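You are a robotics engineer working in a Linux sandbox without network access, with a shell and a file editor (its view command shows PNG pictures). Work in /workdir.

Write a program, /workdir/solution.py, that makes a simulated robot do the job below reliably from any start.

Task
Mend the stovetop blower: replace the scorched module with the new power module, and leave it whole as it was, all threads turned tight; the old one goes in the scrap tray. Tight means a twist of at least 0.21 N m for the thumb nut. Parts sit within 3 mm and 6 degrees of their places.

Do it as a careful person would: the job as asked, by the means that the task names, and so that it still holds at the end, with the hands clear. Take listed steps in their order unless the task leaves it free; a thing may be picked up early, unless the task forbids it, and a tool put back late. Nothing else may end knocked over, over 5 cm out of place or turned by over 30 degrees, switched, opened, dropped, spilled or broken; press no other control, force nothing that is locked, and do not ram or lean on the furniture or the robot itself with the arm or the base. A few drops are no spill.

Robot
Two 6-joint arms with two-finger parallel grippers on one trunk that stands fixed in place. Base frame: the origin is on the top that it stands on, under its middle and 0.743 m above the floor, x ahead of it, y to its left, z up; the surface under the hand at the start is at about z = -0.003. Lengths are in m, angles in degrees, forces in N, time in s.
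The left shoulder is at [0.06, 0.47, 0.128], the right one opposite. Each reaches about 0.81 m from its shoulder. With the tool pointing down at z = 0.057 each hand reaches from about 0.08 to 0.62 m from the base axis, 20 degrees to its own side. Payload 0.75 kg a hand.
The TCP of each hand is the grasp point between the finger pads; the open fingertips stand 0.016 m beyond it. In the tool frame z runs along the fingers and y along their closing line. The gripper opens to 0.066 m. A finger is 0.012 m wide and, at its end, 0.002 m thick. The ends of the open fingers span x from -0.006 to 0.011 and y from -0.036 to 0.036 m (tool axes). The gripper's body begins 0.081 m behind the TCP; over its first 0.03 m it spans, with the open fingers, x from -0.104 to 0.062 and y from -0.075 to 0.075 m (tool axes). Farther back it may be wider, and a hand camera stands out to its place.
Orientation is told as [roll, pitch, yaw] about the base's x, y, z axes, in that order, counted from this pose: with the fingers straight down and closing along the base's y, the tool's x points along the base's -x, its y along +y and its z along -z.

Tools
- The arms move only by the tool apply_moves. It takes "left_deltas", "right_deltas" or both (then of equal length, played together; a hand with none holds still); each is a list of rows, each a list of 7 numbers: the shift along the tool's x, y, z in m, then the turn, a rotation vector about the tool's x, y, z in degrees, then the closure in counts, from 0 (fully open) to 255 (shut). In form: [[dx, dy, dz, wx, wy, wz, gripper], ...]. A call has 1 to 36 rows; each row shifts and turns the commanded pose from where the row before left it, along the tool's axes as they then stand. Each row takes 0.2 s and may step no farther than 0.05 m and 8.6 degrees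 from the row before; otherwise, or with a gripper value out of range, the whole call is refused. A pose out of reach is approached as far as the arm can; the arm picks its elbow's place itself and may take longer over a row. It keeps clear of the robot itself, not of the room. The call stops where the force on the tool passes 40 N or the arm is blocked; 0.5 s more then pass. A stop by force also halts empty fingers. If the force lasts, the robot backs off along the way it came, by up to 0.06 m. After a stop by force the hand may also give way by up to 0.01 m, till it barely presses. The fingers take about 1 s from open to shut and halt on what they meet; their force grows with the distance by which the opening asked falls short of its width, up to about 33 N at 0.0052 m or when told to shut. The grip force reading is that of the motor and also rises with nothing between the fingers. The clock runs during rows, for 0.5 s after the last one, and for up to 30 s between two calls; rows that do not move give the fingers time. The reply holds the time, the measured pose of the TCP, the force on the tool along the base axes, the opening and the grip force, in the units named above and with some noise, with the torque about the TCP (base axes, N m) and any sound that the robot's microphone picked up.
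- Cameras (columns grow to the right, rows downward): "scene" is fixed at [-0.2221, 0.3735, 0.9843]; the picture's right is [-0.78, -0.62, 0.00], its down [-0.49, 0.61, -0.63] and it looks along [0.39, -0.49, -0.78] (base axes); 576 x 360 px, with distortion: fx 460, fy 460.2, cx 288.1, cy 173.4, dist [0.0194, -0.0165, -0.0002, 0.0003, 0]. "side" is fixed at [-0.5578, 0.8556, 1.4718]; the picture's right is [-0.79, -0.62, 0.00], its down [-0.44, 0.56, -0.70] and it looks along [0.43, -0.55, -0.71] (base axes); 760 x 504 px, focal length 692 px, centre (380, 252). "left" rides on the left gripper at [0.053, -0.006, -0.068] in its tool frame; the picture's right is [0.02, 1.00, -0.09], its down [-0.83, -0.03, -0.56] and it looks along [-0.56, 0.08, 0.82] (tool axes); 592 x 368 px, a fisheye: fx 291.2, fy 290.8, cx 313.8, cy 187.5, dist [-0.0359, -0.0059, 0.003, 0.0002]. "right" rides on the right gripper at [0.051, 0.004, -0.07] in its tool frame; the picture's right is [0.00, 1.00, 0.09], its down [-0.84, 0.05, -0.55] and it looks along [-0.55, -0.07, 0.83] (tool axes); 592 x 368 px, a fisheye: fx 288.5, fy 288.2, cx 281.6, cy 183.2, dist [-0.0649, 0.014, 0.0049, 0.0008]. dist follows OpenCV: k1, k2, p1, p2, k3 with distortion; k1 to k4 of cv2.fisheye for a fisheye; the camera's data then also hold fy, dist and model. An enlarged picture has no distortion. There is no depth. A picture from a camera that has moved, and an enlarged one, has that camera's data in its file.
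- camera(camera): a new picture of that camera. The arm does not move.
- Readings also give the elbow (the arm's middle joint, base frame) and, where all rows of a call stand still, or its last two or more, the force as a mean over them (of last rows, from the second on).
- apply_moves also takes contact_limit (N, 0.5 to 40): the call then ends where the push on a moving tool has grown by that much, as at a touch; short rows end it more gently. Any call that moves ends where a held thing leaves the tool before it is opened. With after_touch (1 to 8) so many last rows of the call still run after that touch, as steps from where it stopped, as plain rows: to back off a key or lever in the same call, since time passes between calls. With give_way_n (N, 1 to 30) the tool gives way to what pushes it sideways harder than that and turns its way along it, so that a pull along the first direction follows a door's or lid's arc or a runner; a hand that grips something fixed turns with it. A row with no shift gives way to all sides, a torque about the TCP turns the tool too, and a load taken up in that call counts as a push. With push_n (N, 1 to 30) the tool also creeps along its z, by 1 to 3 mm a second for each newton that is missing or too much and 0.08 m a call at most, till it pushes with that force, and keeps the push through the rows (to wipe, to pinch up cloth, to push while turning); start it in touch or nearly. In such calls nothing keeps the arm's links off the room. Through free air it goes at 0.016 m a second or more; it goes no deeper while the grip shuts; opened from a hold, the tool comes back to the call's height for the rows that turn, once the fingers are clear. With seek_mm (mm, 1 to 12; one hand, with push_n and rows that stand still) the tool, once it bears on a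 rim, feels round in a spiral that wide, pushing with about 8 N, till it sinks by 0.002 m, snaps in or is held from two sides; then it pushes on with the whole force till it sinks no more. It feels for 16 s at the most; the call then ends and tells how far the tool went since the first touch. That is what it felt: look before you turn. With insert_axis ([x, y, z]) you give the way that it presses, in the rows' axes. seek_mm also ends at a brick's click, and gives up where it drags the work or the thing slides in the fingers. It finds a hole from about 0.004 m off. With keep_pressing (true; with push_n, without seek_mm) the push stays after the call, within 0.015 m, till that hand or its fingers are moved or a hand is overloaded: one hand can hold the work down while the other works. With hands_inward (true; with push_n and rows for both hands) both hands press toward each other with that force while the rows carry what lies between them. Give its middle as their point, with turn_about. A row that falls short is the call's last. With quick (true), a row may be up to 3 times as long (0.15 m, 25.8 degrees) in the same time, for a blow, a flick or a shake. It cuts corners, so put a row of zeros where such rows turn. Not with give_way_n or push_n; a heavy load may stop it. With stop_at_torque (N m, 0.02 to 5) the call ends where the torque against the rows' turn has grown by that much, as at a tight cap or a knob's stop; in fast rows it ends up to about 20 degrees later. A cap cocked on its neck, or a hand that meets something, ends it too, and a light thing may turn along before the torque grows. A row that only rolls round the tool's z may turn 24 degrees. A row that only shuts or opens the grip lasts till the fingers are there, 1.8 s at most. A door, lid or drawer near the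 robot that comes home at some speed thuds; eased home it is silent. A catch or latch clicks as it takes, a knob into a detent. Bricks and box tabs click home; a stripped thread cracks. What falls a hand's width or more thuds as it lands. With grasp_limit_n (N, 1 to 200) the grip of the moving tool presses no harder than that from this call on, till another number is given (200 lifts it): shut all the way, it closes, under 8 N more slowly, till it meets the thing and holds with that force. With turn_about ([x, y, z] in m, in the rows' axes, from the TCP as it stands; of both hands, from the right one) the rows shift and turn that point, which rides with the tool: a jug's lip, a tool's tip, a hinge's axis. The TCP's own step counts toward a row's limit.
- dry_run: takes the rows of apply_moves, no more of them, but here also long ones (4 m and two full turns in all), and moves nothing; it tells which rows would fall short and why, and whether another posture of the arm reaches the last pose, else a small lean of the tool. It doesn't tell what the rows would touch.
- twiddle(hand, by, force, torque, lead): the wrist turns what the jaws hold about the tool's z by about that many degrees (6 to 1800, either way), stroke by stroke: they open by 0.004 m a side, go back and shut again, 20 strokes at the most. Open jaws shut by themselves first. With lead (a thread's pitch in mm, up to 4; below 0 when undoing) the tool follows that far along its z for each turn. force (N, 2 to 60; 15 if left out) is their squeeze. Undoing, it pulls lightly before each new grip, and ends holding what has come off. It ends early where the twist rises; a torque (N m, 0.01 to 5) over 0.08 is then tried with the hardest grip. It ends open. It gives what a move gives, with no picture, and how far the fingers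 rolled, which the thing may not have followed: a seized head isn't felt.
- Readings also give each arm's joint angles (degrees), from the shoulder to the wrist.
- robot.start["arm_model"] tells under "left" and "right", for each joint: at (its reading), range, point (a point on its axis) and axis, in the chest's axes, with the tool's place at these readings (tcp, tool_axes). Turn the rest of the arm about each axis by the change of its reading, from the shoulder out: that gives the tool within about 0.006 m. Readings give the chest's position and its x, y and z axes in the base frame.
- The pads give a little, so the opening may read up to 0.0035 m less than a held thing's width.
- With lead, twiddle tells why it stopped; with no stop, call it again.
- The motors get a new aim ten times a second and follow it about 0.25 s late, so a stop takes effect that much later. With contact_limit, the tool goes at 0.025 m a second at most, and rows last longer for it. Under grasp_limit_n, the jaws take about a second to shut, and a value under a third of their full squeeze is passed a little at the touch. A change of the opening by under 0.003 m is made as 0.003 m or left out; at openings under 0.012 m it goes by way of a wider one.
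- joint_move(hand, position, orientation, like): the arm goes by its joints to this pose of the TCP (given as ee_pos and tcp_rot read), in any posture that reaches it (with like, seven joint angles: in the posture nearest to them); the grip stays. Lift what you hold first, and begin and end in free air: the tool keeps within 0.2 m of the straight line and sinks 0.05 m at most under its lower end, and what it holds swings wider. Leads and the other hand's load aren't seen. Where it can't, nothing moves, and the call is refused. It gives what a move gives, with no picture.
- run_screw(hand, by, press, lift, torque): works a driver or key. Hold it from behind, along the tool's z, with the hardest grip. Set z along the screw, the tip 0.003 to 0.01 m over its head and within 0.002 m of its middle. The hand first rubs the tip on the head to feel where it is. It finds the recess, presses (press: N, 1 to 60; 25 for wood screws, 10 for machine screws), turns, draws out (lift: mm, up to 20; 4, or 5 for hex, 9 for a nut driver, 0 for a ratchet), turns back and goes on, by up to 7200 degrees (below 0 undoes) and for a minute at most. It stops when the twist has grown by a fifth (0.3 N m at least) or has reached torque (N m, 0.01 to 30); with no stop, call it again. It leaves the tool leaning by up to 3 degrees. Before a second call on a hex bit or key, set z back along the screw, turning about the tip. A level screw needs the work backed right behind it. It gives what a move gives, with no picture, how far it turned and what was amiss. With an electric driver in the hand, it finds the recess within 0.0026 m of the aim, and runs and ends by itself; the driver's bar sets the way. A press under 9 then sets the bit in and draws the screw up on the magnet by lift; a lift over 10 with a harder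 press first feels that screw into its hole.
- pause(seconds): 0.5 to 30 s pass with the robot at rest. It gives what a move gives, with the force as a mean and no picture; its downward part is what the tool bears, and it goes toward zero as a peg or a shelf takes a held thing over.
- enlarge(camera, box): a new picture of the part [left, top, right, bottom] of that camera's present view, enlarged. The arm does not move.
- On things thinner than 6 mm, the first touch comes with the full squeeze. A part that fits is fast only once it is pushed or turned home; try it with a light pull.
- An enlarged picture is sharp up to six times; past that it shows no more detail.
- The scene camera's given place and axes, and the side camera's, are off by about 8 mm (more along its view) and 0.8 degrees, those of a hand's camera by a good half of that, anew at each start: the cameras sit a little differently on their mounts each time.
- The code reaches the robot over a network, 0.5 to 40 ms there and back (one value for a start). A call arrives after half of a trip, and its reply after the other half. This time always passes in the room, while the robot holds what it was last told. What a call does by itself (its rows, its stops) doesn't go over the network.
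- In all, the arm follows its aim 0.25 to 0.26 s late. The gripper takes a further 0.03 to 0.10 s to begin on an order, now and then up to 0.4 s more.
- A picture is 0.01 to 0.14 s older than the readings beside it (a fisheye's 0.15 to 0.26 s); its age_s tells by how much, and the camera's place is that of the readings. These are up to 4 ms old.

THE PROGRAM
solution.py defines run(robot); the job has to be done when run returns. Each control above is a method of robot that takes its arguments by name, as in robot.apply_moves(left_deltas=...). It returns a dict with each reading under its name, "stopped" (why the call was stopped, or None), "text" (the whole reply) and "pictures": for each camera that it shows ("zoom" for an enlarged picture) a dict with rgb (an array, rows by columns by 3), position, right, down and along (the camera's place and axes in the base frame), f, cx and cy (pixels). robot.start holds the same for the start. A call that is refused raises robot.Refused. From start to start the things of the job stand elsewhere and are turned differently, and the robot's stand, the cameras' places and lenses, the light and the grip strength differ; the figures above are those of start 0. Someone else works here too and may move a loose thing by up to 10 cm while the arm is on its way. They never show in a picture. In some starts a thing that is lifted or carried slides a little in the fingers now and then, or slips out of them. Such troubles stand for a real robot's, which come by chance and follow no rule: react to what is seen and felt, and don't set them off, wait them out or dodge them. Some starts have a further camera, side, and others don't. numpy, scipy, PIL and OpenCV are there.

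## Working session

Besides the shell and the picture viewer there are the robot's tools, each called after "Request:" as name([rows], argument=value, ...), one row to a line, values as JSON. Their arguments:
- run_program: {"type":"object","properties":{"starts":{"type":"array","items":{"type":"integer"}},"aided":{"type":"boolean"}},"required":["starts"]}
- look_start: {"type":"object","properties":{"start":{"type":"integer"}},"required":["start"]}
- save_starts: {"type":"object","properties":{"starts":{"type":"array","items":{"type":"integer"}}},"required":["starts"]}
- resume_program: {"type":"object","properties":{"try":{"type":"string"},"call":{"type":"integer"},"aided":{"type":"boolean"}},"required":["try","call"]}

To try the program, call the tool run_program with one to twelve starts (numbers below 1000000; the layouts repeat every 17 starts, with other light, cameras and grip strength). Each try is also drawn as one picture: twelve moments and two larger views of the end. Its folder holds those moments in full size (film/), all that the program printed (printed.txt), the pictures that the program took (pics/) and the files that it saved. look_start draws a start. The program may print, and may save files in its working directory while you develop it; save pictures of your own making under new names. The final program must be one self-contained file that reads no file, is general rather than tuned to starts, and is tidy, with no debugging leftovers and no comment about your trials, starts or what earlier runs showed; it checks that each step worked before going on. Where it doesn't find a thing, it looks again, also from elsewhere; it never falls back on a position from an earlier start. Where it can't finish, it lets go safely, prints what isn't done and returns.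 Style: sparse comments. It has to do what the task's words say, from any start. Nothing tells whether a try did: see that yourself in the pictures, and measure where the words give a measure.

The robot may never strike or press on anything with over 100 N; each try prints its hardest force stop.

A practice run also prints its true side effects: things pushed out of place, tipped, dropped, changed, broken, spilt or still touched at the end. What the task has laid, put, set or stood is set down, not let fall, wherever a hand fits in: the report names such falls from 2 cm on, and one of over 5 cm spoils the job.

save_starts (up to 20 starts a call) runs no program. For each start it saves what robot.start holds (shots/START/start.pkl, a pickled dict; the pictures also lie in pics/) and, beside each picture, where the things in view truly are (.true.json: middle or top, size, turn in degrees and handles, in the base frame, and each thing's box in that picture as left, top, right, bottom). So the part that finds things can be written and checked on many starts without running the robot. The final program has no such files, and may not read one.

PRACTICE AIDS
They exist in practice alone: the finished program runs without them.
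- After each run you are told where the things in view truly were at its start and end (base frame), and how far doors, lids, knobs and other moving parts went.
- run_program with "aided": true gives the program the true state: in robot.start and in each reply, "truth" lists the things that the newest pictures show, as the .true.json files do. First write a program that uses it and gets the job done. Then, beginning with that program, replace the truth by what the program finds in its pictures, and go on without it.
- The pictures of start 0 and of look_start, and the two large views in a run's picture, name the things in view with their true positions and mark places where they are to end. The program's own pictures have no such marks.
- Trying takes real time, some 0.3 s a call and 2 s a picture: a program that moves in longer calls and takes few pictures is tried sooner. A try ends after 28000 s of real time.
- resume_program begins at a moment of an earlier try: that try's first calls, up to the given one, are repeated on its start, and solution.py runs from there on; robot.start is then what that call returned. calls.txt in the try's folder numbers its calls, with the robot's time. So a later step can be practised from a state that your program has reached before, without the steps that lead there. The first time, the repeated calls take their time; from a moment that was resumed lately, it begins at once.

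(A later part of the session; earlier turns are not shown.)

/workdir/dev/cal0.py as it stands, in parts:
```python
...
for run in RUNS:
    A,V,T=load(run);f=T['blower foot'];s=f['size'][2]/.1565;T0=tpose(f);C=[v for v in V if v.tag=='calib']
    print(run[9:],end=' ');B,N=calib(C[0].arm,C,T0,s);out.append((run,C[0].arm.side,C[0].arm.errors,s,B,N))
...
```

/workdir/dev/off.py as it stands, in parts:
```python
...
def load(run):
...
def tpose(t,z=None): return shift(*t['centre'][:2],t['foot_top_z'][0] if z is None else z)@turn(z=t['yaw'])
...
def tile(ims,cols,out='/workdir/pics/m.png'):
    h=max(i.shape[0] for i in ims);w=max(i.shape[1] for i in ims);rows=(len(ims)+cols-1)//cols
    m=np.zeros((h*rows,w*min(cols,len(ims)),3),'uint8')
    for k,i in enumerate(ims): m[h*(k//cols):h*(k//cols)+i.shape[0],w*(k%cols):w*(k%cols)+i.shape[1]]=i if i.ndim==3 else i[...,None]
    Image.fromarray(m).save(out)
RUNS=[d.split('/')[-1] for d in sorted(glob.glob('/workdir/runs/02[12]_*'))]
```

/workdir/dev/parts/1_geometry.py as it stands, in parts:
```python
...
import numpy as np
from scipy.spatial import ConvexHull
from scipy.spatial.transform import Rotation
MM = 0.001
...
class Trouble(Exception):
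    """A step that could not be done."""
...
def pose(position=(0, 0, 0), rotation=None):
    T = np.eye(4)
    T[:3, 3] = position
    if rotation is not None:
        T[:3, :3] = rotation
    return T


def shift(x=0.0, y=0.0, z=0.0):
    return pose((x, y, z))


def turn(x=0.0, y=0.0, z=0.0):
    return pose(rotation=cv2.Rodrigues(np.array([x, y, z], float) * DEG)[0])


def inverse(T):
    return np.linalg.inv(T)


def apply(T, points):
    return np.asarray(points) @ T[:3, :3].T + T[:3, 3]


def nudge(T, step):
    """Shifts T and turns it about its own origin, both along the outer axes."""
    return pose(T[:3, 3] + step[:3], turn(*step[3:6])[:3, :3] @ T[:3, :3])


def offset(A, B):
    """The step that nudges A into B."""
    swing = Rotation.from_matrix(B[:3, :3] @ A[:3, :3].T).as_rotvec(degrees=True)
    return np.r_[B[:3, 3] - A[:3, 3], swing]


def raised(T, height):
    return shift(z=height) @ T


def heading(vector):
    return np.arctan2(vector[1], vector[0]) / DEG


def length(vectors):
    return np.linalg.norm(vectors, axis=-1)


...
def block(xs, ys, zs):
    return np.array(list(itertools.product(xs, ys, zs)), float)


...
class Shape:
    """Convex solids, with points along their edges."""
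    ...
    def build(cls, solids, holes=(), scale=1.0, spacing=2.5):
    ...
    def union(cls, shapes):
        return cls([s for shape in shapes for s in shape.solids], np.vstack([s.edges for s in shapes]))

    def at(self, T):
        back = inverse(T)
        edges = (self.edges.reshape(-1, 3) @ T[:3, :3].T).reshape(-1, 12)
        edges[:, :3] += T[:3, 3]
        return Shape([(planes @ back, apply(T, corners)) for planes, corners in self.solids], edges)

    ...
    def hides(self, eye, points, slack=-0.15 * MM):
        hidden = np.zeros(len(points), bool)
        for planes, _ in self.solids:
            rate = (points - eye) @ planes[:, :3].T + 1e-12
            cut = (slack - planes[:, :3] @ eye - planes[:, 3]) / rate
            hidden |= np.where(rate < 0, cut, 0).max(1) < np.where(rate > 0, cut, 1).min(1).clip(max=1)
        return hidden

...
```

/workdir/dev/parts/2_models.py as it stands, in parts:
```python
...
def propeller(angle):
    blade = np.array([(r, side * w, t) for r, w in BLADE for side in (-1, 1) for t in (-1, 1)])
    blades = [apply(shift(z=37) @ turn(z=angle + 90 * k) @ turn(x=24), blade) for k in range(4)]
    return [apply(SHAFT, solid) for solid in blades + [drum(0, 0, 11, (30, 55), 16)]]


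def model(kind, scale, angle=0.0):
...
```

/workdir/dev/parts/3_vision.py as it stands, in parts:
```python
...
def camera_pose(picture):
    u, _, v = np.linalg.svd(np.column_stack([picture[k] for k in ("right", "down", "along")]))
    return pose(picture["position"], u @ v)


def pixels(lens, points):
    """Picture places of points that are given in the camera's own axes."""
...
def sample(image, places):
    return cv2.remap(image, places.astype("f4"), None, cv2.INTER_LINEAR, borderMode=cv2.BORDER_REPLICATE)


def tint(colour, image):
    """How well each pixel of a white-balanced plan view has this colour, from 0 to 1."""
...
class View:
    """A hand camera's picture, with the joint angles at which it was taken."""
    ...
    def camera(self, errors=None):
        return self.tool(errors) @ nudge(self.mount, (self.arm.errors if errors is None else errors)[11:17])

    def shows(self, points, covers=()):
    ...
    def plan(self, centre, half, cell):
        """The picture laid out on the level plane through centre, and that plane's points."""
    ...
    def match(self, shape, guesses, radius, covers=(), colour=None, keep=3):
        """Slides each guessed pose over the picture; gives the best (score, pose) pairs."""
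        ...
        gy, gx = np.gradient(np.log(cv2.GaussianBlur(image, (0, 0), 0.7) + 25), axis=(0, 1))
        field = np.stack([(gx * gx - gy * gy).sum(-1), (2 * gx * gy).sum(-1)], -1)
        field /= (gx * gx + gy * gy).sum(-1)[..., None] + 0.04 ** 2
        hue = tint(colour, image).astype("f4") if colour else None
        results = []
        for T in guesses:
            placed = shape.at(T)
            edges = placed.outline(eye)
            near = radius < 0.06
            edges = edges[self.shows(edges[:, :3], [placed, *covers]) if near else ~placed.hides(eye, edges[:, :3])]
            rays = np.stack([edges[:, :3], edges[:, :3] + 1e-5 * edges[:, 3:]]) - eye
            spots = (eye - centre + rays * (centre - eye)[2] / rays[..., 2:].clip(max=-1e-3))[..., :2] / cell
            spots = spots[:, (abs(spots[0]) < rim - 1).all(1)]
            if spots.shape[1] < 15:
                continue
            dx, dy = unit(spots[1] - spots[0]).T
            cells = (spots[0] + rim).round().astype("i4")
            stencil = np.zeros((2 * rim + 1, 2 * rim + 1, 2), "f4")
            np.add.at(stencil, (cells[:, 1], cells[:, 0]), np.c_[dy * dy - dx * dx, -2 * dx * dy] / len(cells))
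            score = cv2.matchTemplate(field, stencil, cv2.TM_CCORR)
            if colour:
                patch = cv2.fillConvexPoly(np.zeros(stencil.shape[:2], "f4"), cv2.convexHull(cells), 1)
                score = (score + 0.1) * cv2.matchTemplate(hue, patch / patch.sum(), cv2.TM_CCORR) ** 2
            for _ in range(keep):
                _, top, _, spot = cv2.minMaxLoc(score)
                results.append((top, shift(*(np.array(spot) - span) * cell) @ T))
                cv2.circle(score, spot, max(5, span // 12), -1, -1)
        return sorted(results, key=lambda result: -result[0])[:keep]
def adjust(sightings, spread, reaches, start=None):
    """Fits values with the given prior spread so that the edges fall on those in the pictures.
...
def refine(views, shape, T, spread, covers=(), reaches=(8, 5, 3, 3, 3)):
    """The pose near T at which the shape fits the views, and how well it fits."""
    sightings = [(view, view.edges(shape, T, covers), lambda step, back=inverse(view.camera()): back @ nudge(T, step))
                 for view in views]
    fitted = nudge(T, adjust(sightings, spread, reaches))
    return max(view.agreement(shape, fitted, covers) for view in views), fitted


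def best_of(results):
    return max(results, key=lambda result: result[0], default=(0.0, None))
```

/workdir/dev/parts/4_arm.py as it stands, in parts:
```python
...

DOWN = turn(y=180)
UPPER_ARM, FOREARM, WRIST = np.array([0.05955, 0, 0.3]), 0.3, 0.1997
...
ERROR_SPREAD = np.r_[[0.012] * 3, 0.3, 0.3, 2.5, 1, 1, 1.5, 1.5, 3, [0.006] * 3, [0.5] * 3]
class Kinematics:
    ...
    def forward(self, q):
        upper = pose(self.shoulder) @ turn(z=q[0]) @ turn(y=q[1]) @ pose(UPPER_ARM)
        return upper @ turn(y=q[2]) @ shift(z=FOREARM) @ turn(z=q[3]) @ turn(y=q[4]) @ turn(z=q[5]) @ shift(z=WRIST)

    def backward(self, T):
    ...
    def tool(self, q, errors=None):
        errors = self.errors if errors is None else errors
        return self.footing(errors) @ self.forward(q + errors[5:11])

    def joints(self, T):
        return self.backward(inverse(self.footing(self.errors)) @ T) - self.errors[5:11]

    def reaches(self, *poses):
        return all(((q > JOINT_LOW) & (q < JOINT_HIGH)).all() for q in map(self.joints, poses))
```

View /workdir/pics/m.png

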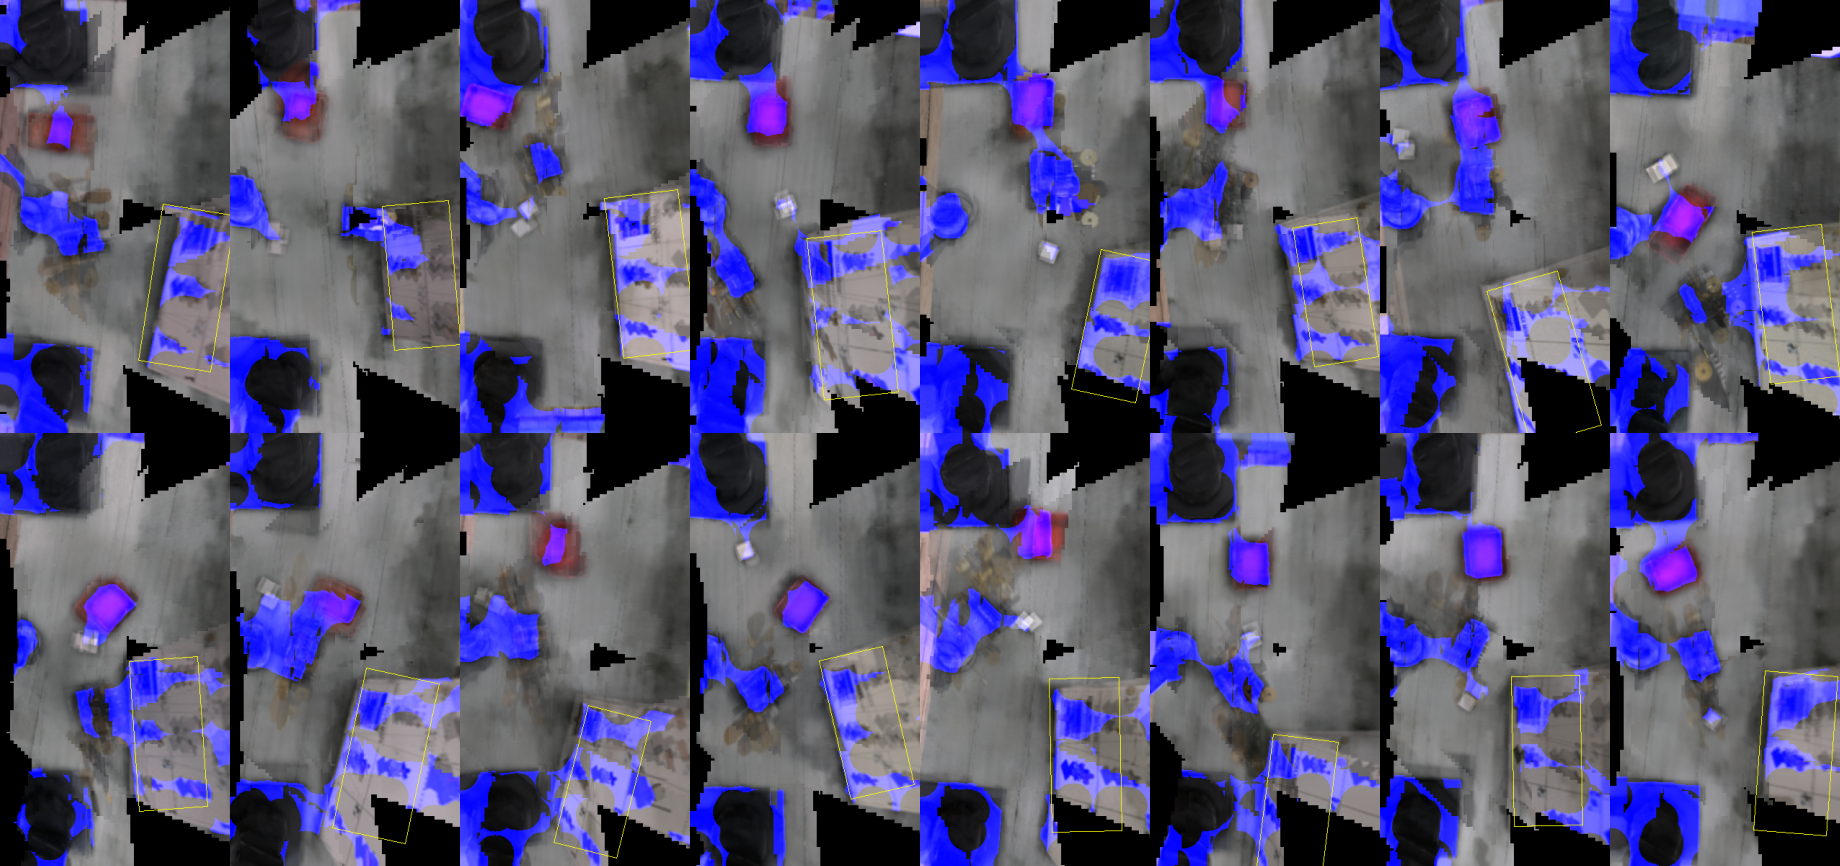

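```bash
cd /workdir/dev && python - <<'E'
s=open('parts/3_vision.py').read()
s=s.replace('''            near = radius < 0.06
            edges = edges[self.shows(edges[:, :3], [placed, *covers]) if near else ~placed.hides(eye, edges[:, :3])]
''','''            edges = edges[~placed.hides(eye, edges[:, :3])]
            whole = len(edges)
            if radius < 0.06:
                edges = edges[self.shows(edges[:, :3], covers)]
''').replace('''-2 * dx * dy] / len(cells))
            score = cv2.matchTemplate(field, stencil, cv2.TM_CCORR)''','''-2 * dx * dy])
            score = cv2.matchTemplate(field, stencil, cv2.TM_CCORR) / (len(cells) * whole) ** 0.5''')
s=s.replace("borderMode=cv2.BORDER_REPLICATE","borderValue=(90, 90, 90)")
open('parts/3_vision.py','w').write(s)
E
cat > t.py <<'E'
from off import *
def leaflet(views,z):
    total,count=0,0
    for view in views:
        image,grid=view.plan(np.array([0.25,0,z]),360,0.002)
        L=np.log(cv2.medianBlur(image,3)+15)
        busy=(cv2.morphologyEx(L.mean(-1),cv2.MORPH_GRADIENT,np.ones((5,5)))*2-0.3).clip(0,1)
        chroma=L[...,0]-L[...,1:].mean(-1)
        f=cv2.blur(busy+(chroma*10).clip(-1,1)*(abs(chroma)<0.3),(5,5))[::5,::5];grid=grid[::5,::5]
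        seen=view.shows(grid.reshape(-1,3),COV).reshape(f.shape)&(grid[...,0]>0.19)&(abs(grid[...,1])<0.56)
        total=total+f*seen;count=count+seen
    f=(total/np.maximum(count,1)).astype('f4');f=(f-0.4)*(count>0)
    res=[]
    y,x=np.mgrid[-35:36,-35:36]
    for yaw in range(-45,46,3):
        u,v,_=apply(turn(z=-yaw),np.stack([x,y,0*x],-1)).transpose(2,0,1)
        k=(np.clip(u+.5,0,1)*np.clip(1-u/18,0,1)*np.clip(22-abs(v),0,1)).astype('f4')
        _,top,_,(c,r)=cv2.minMaxLoc(cv2.filter2D(f,-1,k/k.sum(),borderType=cv2.BORDER_CONSTANT));res.append((top,pose(grid[r,c])@turn(z=yaw)))
    return best_of(res),f
ims=[]
for run in RUNS:
    A,V,T=load(run);S=[v for v in V if v.tag=='survey'];t=time.time();res=[]
    COV=[Shape.build([block((-80,80),(-70,50),(0,230))],spacing=50).at(tpose(T['blower foot']))]
    (sc,F),f=leaflet(S,-0.005);l=T['leaflet'];G=tpose(l)@turn(z=90)@shift(-l['size'][1]/2)
    res.append(('leaf',round(sc,2),(offset(np.eye(4),inverse(G)@F)[[0,1,5]]*[1e3,1e3,1]).round()));ims.append(((f[:,55:115]+.5)*150).clip(0,255).astype('u1').repeat(3,0).repeat(3,1))
    sh=model('nut',1);c=[]
    top=Shape.union([model('bracket',1).at(shift(z=.136))]+[sh.at(shift(x,0,.144)) for x in(-.05,.05)])
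    for v in S:
        N=[M[:3,3] for s,M in v.match(sh,[shift(*v.camera()[:2,3],0.14)],0.2,colour='brass',keep=8) if s>0.08]
        for a,b in itertools.permutations(N,2):
            if .083<length(a-b)<.12:
                eye=v.camera()[:3,3];mid=eye+((a+b)/2+[0,0,.015]-eye)*.1/length(a-b)
                c+=v.match(top,[pose(mid)@turn(z=heading(a-b))@shift(z=-.159)],0.006,keep=1)
    d=np.array([length(offset(M,tpose(T['blower foot']))*[1,1,0,0,0,.003]) for _,M in c]);sc=np.array([s for s,_ in c]);res.append(('blower',np.sort(sc[d<.06].round(2))[-2:],sc[d>.06].max(initial=0).round(2)))
    w=np.argmax(sc*(d>.06));res.append(('false at',(offset(tpose(T['blower foot']),c[w][1])[[0,1,5]]*[1e3,1e3,1]).round(),''))
    print(run[9:],*[f'{a} {b} {c}' for a,b,c in res],round(time.time()-t,1))
tile(ims,8)
E
python t.py
```

```text
17 leaf 0.78 [ 315. -510.  -36.] blower [0.26 0.58] 0.35 false at [  33.   -2. -177.]  1.1
23 leaf 0.62 [ 368. -423.    5.] blower [0.21 0.26] 0.12 false at [ -2. -51.  22.]  0.9
28 leaf 0.66 [362. -60.   7.] blower [0.4  0.41] 0.36 false at [ 11.  -3. 179.]  0.8
31 leaf 0.65 [542. 110.   6.] blower [0.36 0.51] 0.42 false at [ -21.  -14. -179.]  0.8
18 leaf 0.75 [ 289. -508.  -21.] blower [0.16 0.4 ] 0.23 false at [  17.  -12. -179.]  0.8
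19 leaf 0.91 [444. 155.   9.] blower [0.33 0.47] 0.32 false at [   2.  -13. -179.]  0.8
21 leaf 0.69 [ 621. -345.    7.] blower [0.17 0.51] 0.43 false at [ 21. -15. 176.]  0.8
22 leaf 0.76 [ 384. -504.  -11.] blower [0.36 0.38] 0.28 false at [  -2.    5. -177.]  0.8
24 leaf 0.84 [ 446. -543.   16.] blower [0.41 0.44] 0.41 false at [  8.  -2. 179.]  0.7
25 leaf 0.67 [ 346. -580.  -24.] blower [0.41 0.44] 0.31 false at [  -3.   10. -176.]  0.9
26 leaf 0.79 [ 284. -769.   -5.] blower [0.32 0.37] 0.24 false at [-46.   5.  14.]  0.9
27 leaf 0.74 [ 459. -444.  -11.] blower [0.44 0.47] 0.27 false at [  -1.   -0. -174.]  0.8
29 leaf 0.7 [ 498. -617.   -2.] blower [0.52 0.56] 0.38 false at [ -6.  24. 180.]  0.9
30 leaf 0.7 [ 386. -808.  -31.] blower [0.48] 0.3 false at [ -13.  -12. -178.]  0.8
32 leaf 0.6 [ 430. -507.   10.] blower [0.28 0.33] 0.22 false at [   6.  -16. -172.]  0.8
33 leaf 0.65 [ 281. -644.   -1.] blower [0.4  0.55] 0.29 false at [  17.   -2. -178.]  0.9
```

```bash
cd /workdir/dev && python - <<'E'
s=open('t.py').read()
s=s.replace("(grid[...,0]>0.19)&(abs(grid[...,1])<0.56)","(grid[...,0]>0.19)&(grid[...,0]<0.55)&(abs(grid[...,1])<0.56)")
s=s.replace("c+=v.match(top,[pose(mid)@turn(z=heading(a-b))@shift(z=-.159)],0.006,keep=1)","""for sc,M in v.match(top,[pose(mid)@turn(z=heading(a-b))@shift(z=-.159)],0.006,keep=1):
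                    P=apply(inverse(v.camera())@M,[k.mean(0) for _,k in top.solids[2:7]]);c.append((sc*tint('brass',sample(v.image,pixels(v.lens,P)[None])).mean(),M))""")
open('t.py','w').write(s)
E
python t.py
```

```text
17 leaf 0.49 [ 40. -11.   3.] blower [0.26 0.53] 0.07999999821186066 false at [  33.    1. -131.]  1.2
23 leaf 0.29 [ 43. -39.  20.] blower [0.13 0.14] 0.05000000074505806 false at [ -10.  -27. -165.]  0.9
28 leaf 0.6 [1. 7. 1.] blower [0.3 0.4] 0.0 false at [ 194.  265. -176.]  0.8
31 leaf 0.3 [-27. -20.   3.] blower [0.36 0.51] 0.029999999329447746 false at [-33.  -3. -20.]  0.8
18 leaf 0.35 [ 6. -9.  3.] blower [0.02 0.4 ] 0.09000000357627869 false at [ 28. -18.  23.]  0.8
19 leaf 0.56 [-8.  3. -9.] blower [0.   0.47] 0.03999999910593033 false at [  -5.  -20. -159.]  0.8
21 leaf 0.2 [ -9. -37.   4.] blower [0.17 0.51] 0.09000000357627869 false at [  3.  -9. -26.]  0.8
22 leaf 0.36 [29.  7.  7.] blower [0.33 0.33] 0.10000000149011612 false at [-30.  26.  21.]  0.8
24 leaf 0.18 [-11. -23.   1.] blower [0.34 0.41] 0.0 false at [ -9. -23. 177.]  0.7
25 leaf 0.35 [-28.  21.   3.] blower [0.39 0.44] 0.20999999344348907 false at [  -3.   10. -176.]  1.0
26 leaf 0.41 [-13. -15.  -2.] blower [0.3  0.37] 0.019999999552965164 false at [-50. -40.  16.]  0.9
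27 leaf 0.47 [6. 6. 1.] blower [0.44 0.47] 0.0 false at [ -5.   4. 178.]  0.8
29 leaf 0.48 [ 7. 24. 10.] blower [0.52 0.56] 0.10000000149011612 false at [-22.  17. 160.]  0.8
30 leaf 0.34 [-9. -4. -1.] blower [0.48] 0.07000000029802322 false at [-10. -34.  25.]  0.8
32 leaf 0.4 [ 61.  36. -20.] blower [0.24 0.31] 0.11999999731779099 false at [-32. -12. 140.]  0.9
33 leaf 0.45 [ 24. -15.  -4.] blower [0.37 0.55] 0.029999999329447746 false at [-5.  6. 21.]  0.9
```

View /workdir/pics/m.png

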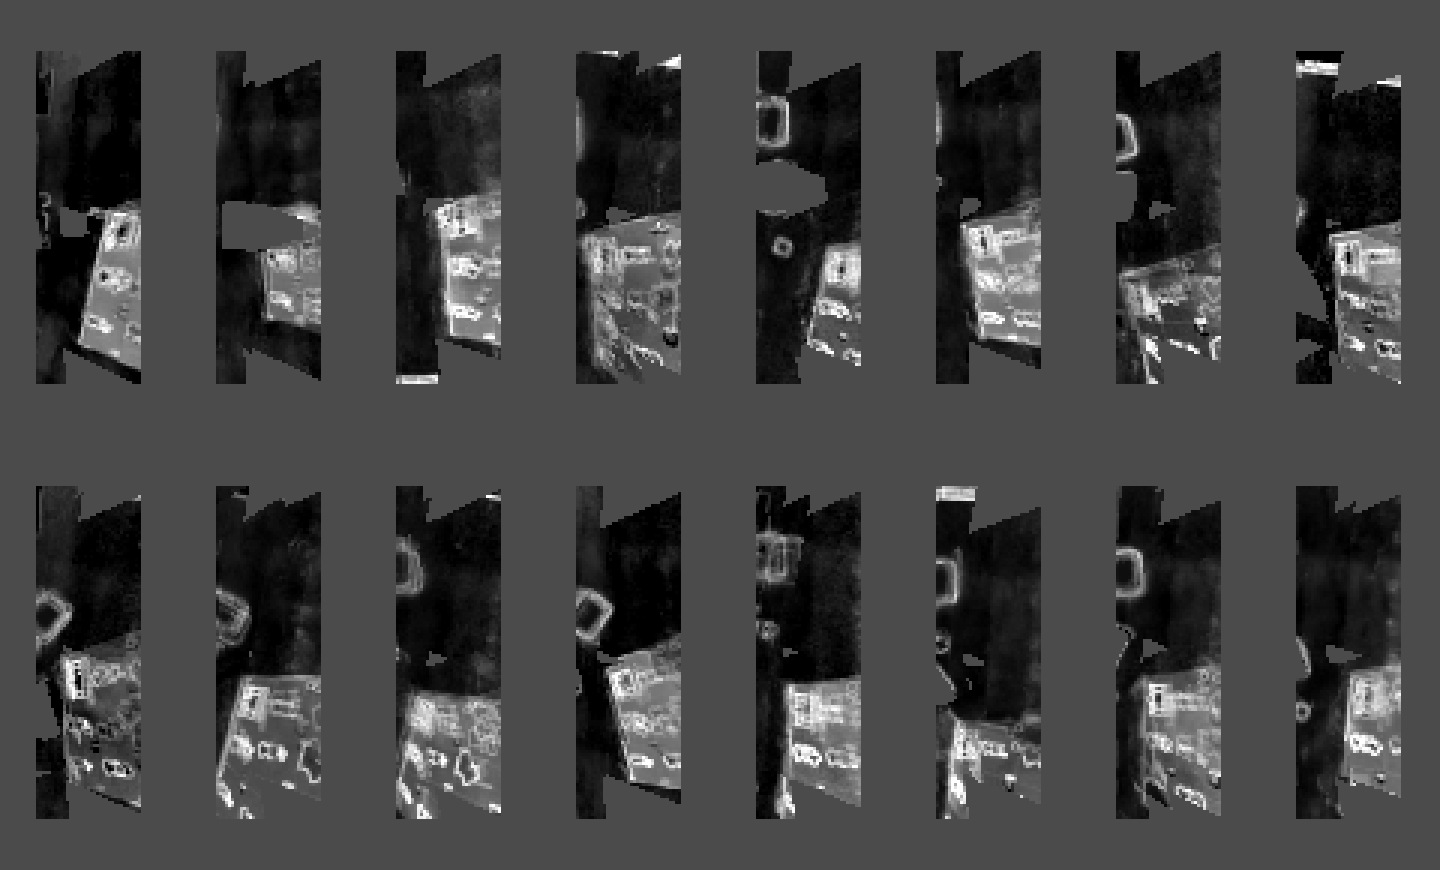

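```bash
cd /workdir && cat >> dev/parts/4_arm.py <<'E'
class Arm(Kinematics):
    """Drives one arm joint by joint, allowing for how far each joint trails its command."""

    def __init__(self, robot, side):
        super().__init__(side)
        self.robot, self.closure, self.squeeze = robot, 0, 200
        self.white = np.ones(3, "f4")
        self.lag = np.array([[-0.1, -0.1, 0, -0.15, -0.3, -0.1], [0.1, 1.6, 0.8, 0.1, 0.3, 0.15]])
        self.load = self.hold = None
        self.read(robot.start)
        self.command, self.aim = self.forward(self.q), self.q
        self.lens = robot.start["pictures"][side]
        self.mount = inverse(self.command) @ camera_pose(self.lens)

    def read(self, reply):
        rotation = Rotation.from_euler("xyz", reply[self.side + "_tcp_rot"], degrees=True).as_matrix()
        self.q = self.backward(pose(reply[self.side + "_ee_pos"], rotation) @ DOWN)
        self.gap = reply[self.side + "_finger_gap"]
        self.twist = reply[self.side + "_moment"][2]

    def here(self):
        return self.tool(self.q)

    def jump(self, q):
        """A move by the joints, which also sets the commanded pose outright."""
        T = self.forward(q)
        position = T[:3, 3].round(4)
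        angles = Rotation.from_matrix((T @ DOWN)[:3, :3]).as_euler("xyz", degrees=True).round(1)
        like = np.insert(q * [-self.sign, 1, 1, -self.sign, 1, -self.sign], 2, 0)
        self.read(self.robot.joint_move(hand=self.side, position=position.tolist(), orientation=angles.tolist(),
                                        like=like.tolist()))
        self.command = pose(position, Rotation.from_euler("xyz", angles, degrees=True).as_matrix()) @ DOWN
        self.aim = self.backward(self.command)

    def row(self):
        step = offset(np.eye(4), inverse(self.command) @ self.forward(self.aim))
        step = np.r_[step[:3].round(4), step[3:].round(1)]
        self.command = self.command @ nudge(np.eye(4), step)
        return [*step.tolist(), self.closure]

    def rows(self, path, start=None):
        last, rows = self.q if start is None else start, []
        for q in path:
            moving = abs(q - last) > 0.1
            self.aim = np.where(moving, q - np.where(q > last, *self.lag), self.aim)
            last = np.where(moving, q, last)
            rows.append(self.row())
        return rows

    def rest(self, count=2):
        return [[0] * 6 + [self.closure]] * count

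    def jaw_rows(self, gap, count=1):
        self.closure = int(np.clip(round(255 * (1 - gap / OPEN)), 0, 255))
        return self.rest(count)

    def play(self, rows):
        for first in range(0, len(rows), 36):
            batch = rows[first:first + 36]
            quick = any(length(row[:3]) > 0.049 or length(row[3:6]) > 8.5 for row in batch)
            reply = self.robot.apply_moves(**{self.side + "_deltas": batch}, grasp_limit_n=self.squeeze, quick=quick)
            self.read(reply)
            if reply["stopped"] or "out of reach" in reply["text"]:
                self.jump(self.q)
                raise Trouble(reply["stopped"] or "a pose was out of reach")

    def jaws(self, gap, squeeze=None):
        self.squeeze = squeeze or self.squeeze
        self.play(self.jaw_rows(gap, 3))

    def follow(self, path, free=True):
        """Goes through these joint angles; in free air it learns the joints' lag from where they end."""
        drift = path[-1] - [self.q, *path][max(0, len(path) - 5)]
        self.play(self.rows(path) + self.rest())
        if free:
            for lag, moved in zip(self.lag, (drift > 0.3, drift < -0.3)):
                lag += 0.5 * moved * np.clip(self.q - self.aim - lag, -0.3, 0.3)

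    def line(self, goal, pace):
        start = self.here()
        step = offset(start, goal)
        count = int(max(2, np.ceil(length(step[:3]) / pace), np.ceil(length(step[3:]) / 5)))
        return [self.joints(nudge(start, step * k / count)) for k in range(1, count + 1)]

    def move(self, goal, pace=0.012, free=True):
        self.follow(self.line(goal, pace), free)

    def settle(self, goal, tolerance=MM, tries=3, pace=0.012):
        for _ in range(tries):
            self.move(goal, pace)
            if length(offset(self.here() @ PAD, goal @ PAD)[:3] * [1, 1, 0.7]) < tolerance:
                break

    def wrist_to(self, q, carried, goal):
        """Joint angles that bring a frame in the hand over goal and into line with it, by the wrist alone."""
        def miss(angles):
            return offset(self.tool(angles) @ carried, goal)[[0, 1, 5]]

        q = q.copy()
        for _ in range(3):
            slopes = np.array([miss(q) - miss(q + 0.01 * np.eye(6)[j]) for j in (3, 4, 5)]).T * 100
            q[3:] += np.linalg.solve(slopes, miss(q))
        return q

    def trim(self, carried, goal, tries=5):
        """Small steps stick, so each wrist joint that is off draws back and runs up again."""
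        for _ in range(tries):
            q = self.wrist_to(self.q, carried, goal)
            wrong = abs(q - self.q) > [1, 1, 1, 0.1, 0.1, 0.3]
            if not wrong.any():
                break
            q = np.where(wrong, q, self.q)
            self.follow([q - back * wrong for back in (0.8, 0.8, 0.8, 0.4, 0, 0)])

    def glance(self):
        return View(self, self.robot.camera(camera=self.side)["pictures"][self.side])

    def zoom(self, points, margin=0.01):
        camera = self.here() @ nudge(self.mount, self.errors[11:])
        local = apply(inverse(camera), points)
        size = np.array(self.lens["rgb"].shape[1::-1])
        places = pixels(self.lens, local).clip(0, size)
        half = np.ptp(places, axis=0).max() / 2 + margin * self.lens["f"] / length(local).mean()
        half = np.clip(half, 50, size[1] / 2)
        middle = np.clip((places.min(0) + places.max(0)) / 2, half, size - half)
        box = np.r_[middle - half, middle + half].astype(int).tolist()
        return View(self, self.robot.enlarge(camera=self.side, box=box)["pictures"]["zoom"])

    def viewpoint(self, target, height, spin=0, outward=0, sideways=0):
        """A tool pose at about that height from which target is seen clear of the fingers, or None."""
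        for more in range(0, 60, 6):
            T = turn(z=heading(target - self.shoulder)) @ turn(sideways, -outward - more) @ turn(z=spin) @ DOWN
            sight = T[:3, :3] @ [-0.25, 0, 0.97]
            T[:3, 3] = target + sight * (height + 0.065 - target[2]) / sight[2] - T[:3, :3] @ self.mount[:3, 3]
            if sight[2] < -0.5 and self.reaches(T):
                return T
        return None


E
sed -i 's/^DOWN = turn(y=180)/DOWN = turn(y=180)\nOPEN = 0.066/' dev/parts/4_arm.py
sed -i 's/^from scipy.spatial import ConvexHull/from scipy.optimize import least_squares\nfrom scipy.spatial import ConvexHull/' dev/parts/1_geometry.py
cat > dev/parts/5_survey.py <<'E'
# ---------------------------------------------------------------- finding things

def seat(kind, scale, x=0):
    return shift(x * scale * MM, 0, SEAT[kind] * scale * MM)


def blower_head(scale):
    nuts = [model("nut", scale).at(seat("nut", scale, x)) for x in (-STUD_X, STUD_X)]
    return Shape.union([model("bracket", scale).at(seat("bracket", scale)), *nuts])


def spot_blower(views):
    """Seeks two brass nuts a stud spacing apart, with the propeller beside them."""
    nut, head, results = model("nut", 1), blower_head(1), []
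    blades = apply(seat("bracket", 1), [solid.mean(0) * MM for solid in propeller(0)])
    for view in views:
        eye = view.camera()[:3, 3]
        found = view.match(nut, [shift(*eye[:2], 0.14)], 0.2, colour="brass", keep=8)
        tops = [T[:3, 3] + [0, 0, 0.015] for score, T in found if score > 0.08]
        for a, b in itertools.permutations(tops, 2):
            if 0.08 < length(a - b) < 0.125:
                middle = eye + ((a + b) / 2 - eye) * 2 * STUD_X * MM / length(a - b)
                guess = pose(middle) @ turn(z=heading(a - b)) @ shift(z=-0.159)
                for score, T in view.match(head, [guess], 0.006, keep=1):
                    colours = sample(view.image, pixels(view.lens, apply(inverse(view.camera()) @ T, blades))[None])
                    results.append((score * tint("brass", colours).mean(), pose([*(a + b)[:2] / 2, -0.005], T[:3, :3])))
    return best_of(results)


def spot_leaflet(views, table, covers):
    """The leaflet's stand as a wedge over the printed, tinted patch ahead."""
    total = count = 0
    for view in views:
        image, grid = view.plan(np.array([0.25, 0, table]), 360, 0.002)
        level = np.log(cv2.medianBlur(image, 3) + 15)
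        busy = (cv2.morphologyEx(level.mean(-1), cv2.MORPH_GRADIENT, np.ones((5, 5))) * 2 - 0.3).clip(0, 1)
        warm = level[..., 0] - level[..., 1:].mean(-1)
        paper, grid = cv2.blur(busy + (warm * 10).clip(-1, 1) * (abs(warm) < 0.3), (5, 5))[::5, ::5], grid[::5, ::5]
        shown = view.shows(grid.reshape(-1, 3), covers).reshape(paper.shape)
        shown &= (abs(grid[..., 0] - 0.37) < 0.18) & (abs(grid[..., 1]) < 0.56)
        total, count = total + paper * shown, count + shown
    paper = total / np.maximum(count, 1)
    paper = ((paper - np.percentile(paper[count > 0], 30) - 0.25).clip(-0.25, 0.3) * (count > 0)).astype("f4")
    y, x = np.mgrid[-35:36, -35:36]
    results = []
    for yaw in range(-45, 46, 3):
        depth, width, _ = apply(turn(z=-yaw), np.stack([x, y, 0 * x], -1)).transpose(2, 0, 1)
        inside = np.clip(depth + 0.5, 0, 1) * np.clip(21 + 0.15 * depth - abs(width), 0, 1)
        stencil = ((inside - 0.3) * (abs(depth - 4) < 10) * (abs(width) < 28)).astype("f4")
        _, top, _, (column, row) = cv2.minMaxLoc(cv2.filter2D(paper, -1, stencil, borderType=cv2.BORDER_CONSTANT))
        results.append((top, pose(grid[row, column]) @ turn(z=yaw)))
    wedge = np.vstack([block((-20, 230), (-250, 250), (0, 10)), block((160, 230), (-250, 250), [290])])
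    return Shape.build([wedge], spacing=10).at(best_of(results)[1])


def calibrate(arm, views, T, scale, known=False):
    """Fits the arm's errors to views of the whole blower; gives the blower's pose and scale."""
    nut, head = model("nut", scale), blower_head(scale)
    seats = [seat("nut", scale, x) for x in (-STUD_X, STUD_X)]
    stack = [model(kind, scale).at(seat(kind, scale)) for kind in ("foot", "module", "copper", "sink", "bracket")]
    body, crown = Shape.union(stack), [0, 0, 15 * scale * MM]
    spread = np.r_[ERROR_SPREAD, np.array([0.03, 0.03, 0.006, 10, 0.05]) * (0.001 if known else 1), MM, MM]

    def blower(values):
        return nudge(T, [*values[17:20], 0, 0, values[20]]) @ np.diag([1 + values[21]] * 3 + [1])

    def placed(values, k=None):
        return blower(values) if k is None else blower(values) @ raised(seats[k], values[22 + k])

    def seen(view, k=None):
        return lambda values: inverse(view.camera(values)) @ placed(values, k)

    def misses(values):
        return np.array([pixels(view.lens, apply(relative(values), point)) - place
                         for view, relative, point, place in marks])

    marks = []
    for view in views:
        guesses = [raised(T @ turn(z=yaw), z) for yaw in (-7, 0, 7) for z in (-0.016, 0, 0.016)]
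        for _, rough in view.match(head, guesses, 0.055, keep=1):
            covers = [stack[-1].at(rough)]
            for k in (0, 1):
                score, N = best_of([refine([view], nut, N, [0.003, 0.003, 0.008, 1, 1, 0.01], covers)
                                    for _, N in view.match(nut, [rough @ seats[k]], 0.01, covers, keep=1)])
                if score > 0.45:
                    marks.append((view, seen(view, k), crown, pixels(view.lens, apply(inverse(view.camera()) @ N, crown))))
    if len(marks) < len(views):
        raise Trouble("the blower isn't seen clearly")
    values = np.zeros(len(spread))
    for softness in (200, 20, 5, 2, 2):
        trust = 1 / np.hypot(1, length(misses(values)) / softness)[:, None]
        values = spread * least_squares(lambda u: np.r_[(misses(u * spread) * trust).ravel(), u], values / spread).x
    note("marks", length(misses(values)).round(1))
    arm.errors, arm.doubt = values[:17], 2 * MM
    nuts = [nut.at(placed(values, k)) for k in (0, 1)]
    sightings = [(view, view.edges(body, placed(values), nuts), seen(view)) for view in views]
    sightings += [(view, view.edges(nut, placed(values, k), [body.at(placed(values))]), seen(view, k))
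                  for view in views for k in (0, 1)]
    values = adjust(sightings, spread, (6, 5, 4, 3, 3, 3), values)
    note("calibrated", np.median(length(misses(values))).round(2), (values / spread).round(1))
    arm.errors = values[:17]
    return nudge(T, [*values[17:20], 0, 0, values[20]]), scale * (1 + values[21])


E
cat > dev/debug0.py <<'E'
import pickle
def note(*a): print(*a)
PICS=[]
_init=View.__init__
def _rec(self,arm,picture):
    _init(self,arm,picture);PICS.append(dict(picture,q=np.radians(arm.q),gap=arm.gap,cam=arm.side,tag=TAG,truth=None))
View.__init__=_rec
TOUR=((0,0,0,.29),(50,25,15,.29),(100,5,-15,.29),(150,20,0,.31),(60,30,-20,.33),(0,35,0,.29),(-60,10,-20,.29),(-100,25,20,.32),(-150,10,0,.29),(-30,5,20,.29))
def run(robot):
    global TAG
    arms=[Arm(robot,k) for k in('left','right')];V=[];TAG='survey'
    def to(a,T):
        q=a.joints(T);n=int(max(3,abs(q-a.q)[:5].max()/4,abs(q-a.q)[5]/12));a.follow([a.q+(q-a.q)*(1-np.cos(np.pi*k/n))/2 for k in range(1,n+1)])
    home=lambda a:shift(.25,.4*a.sign,.36)@DOWN
    for a in arms: a.jump(a.joints(home(a)))
    for a in arms:
        TAG='survey'
        for x,y,z in((.13,.29,.36),(.08,.14,.36),(.2,.14,.35),(.3,.2,.34)):
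            to(a,shift(x,y*a.sign,z)@turn(y=10)@DOWN);V.append(a.glance())
        TAG='fingers'
        for g in(.03,OPEN): a.jaws(g);a.zoom(apply(a.here()@PAD,[(0,-g/2,0),(0,g/2,0)]),0.025)
        to(a,home(a))
    sc,T=spot_blower(V);print(sc,offset(np.eye(4),T).round(3));a=arms[int(T[1,3]<0)];C=[];TAG='calib'
    for spin,out,side,z in TOUR:
        P=a.viewpoint(T[:3,3]+[0,0,.14],z,spin,out,side)
        if P is not None: to(a,P);C.append(a.zoom(apply(T,[(0,0,.14)]),0.095))
    pickle.dump(PICS,open('pics.pkl','wb'))
    T,s=calibrate(a,C,T,1);print(s,offset(np.eye(4),T).round(3),a.lag.round(2).tolist())
E
cat dev/parts/*.py dev/debug0.py > solution.py; python -c "import solution"
```

```text
(no output)
```

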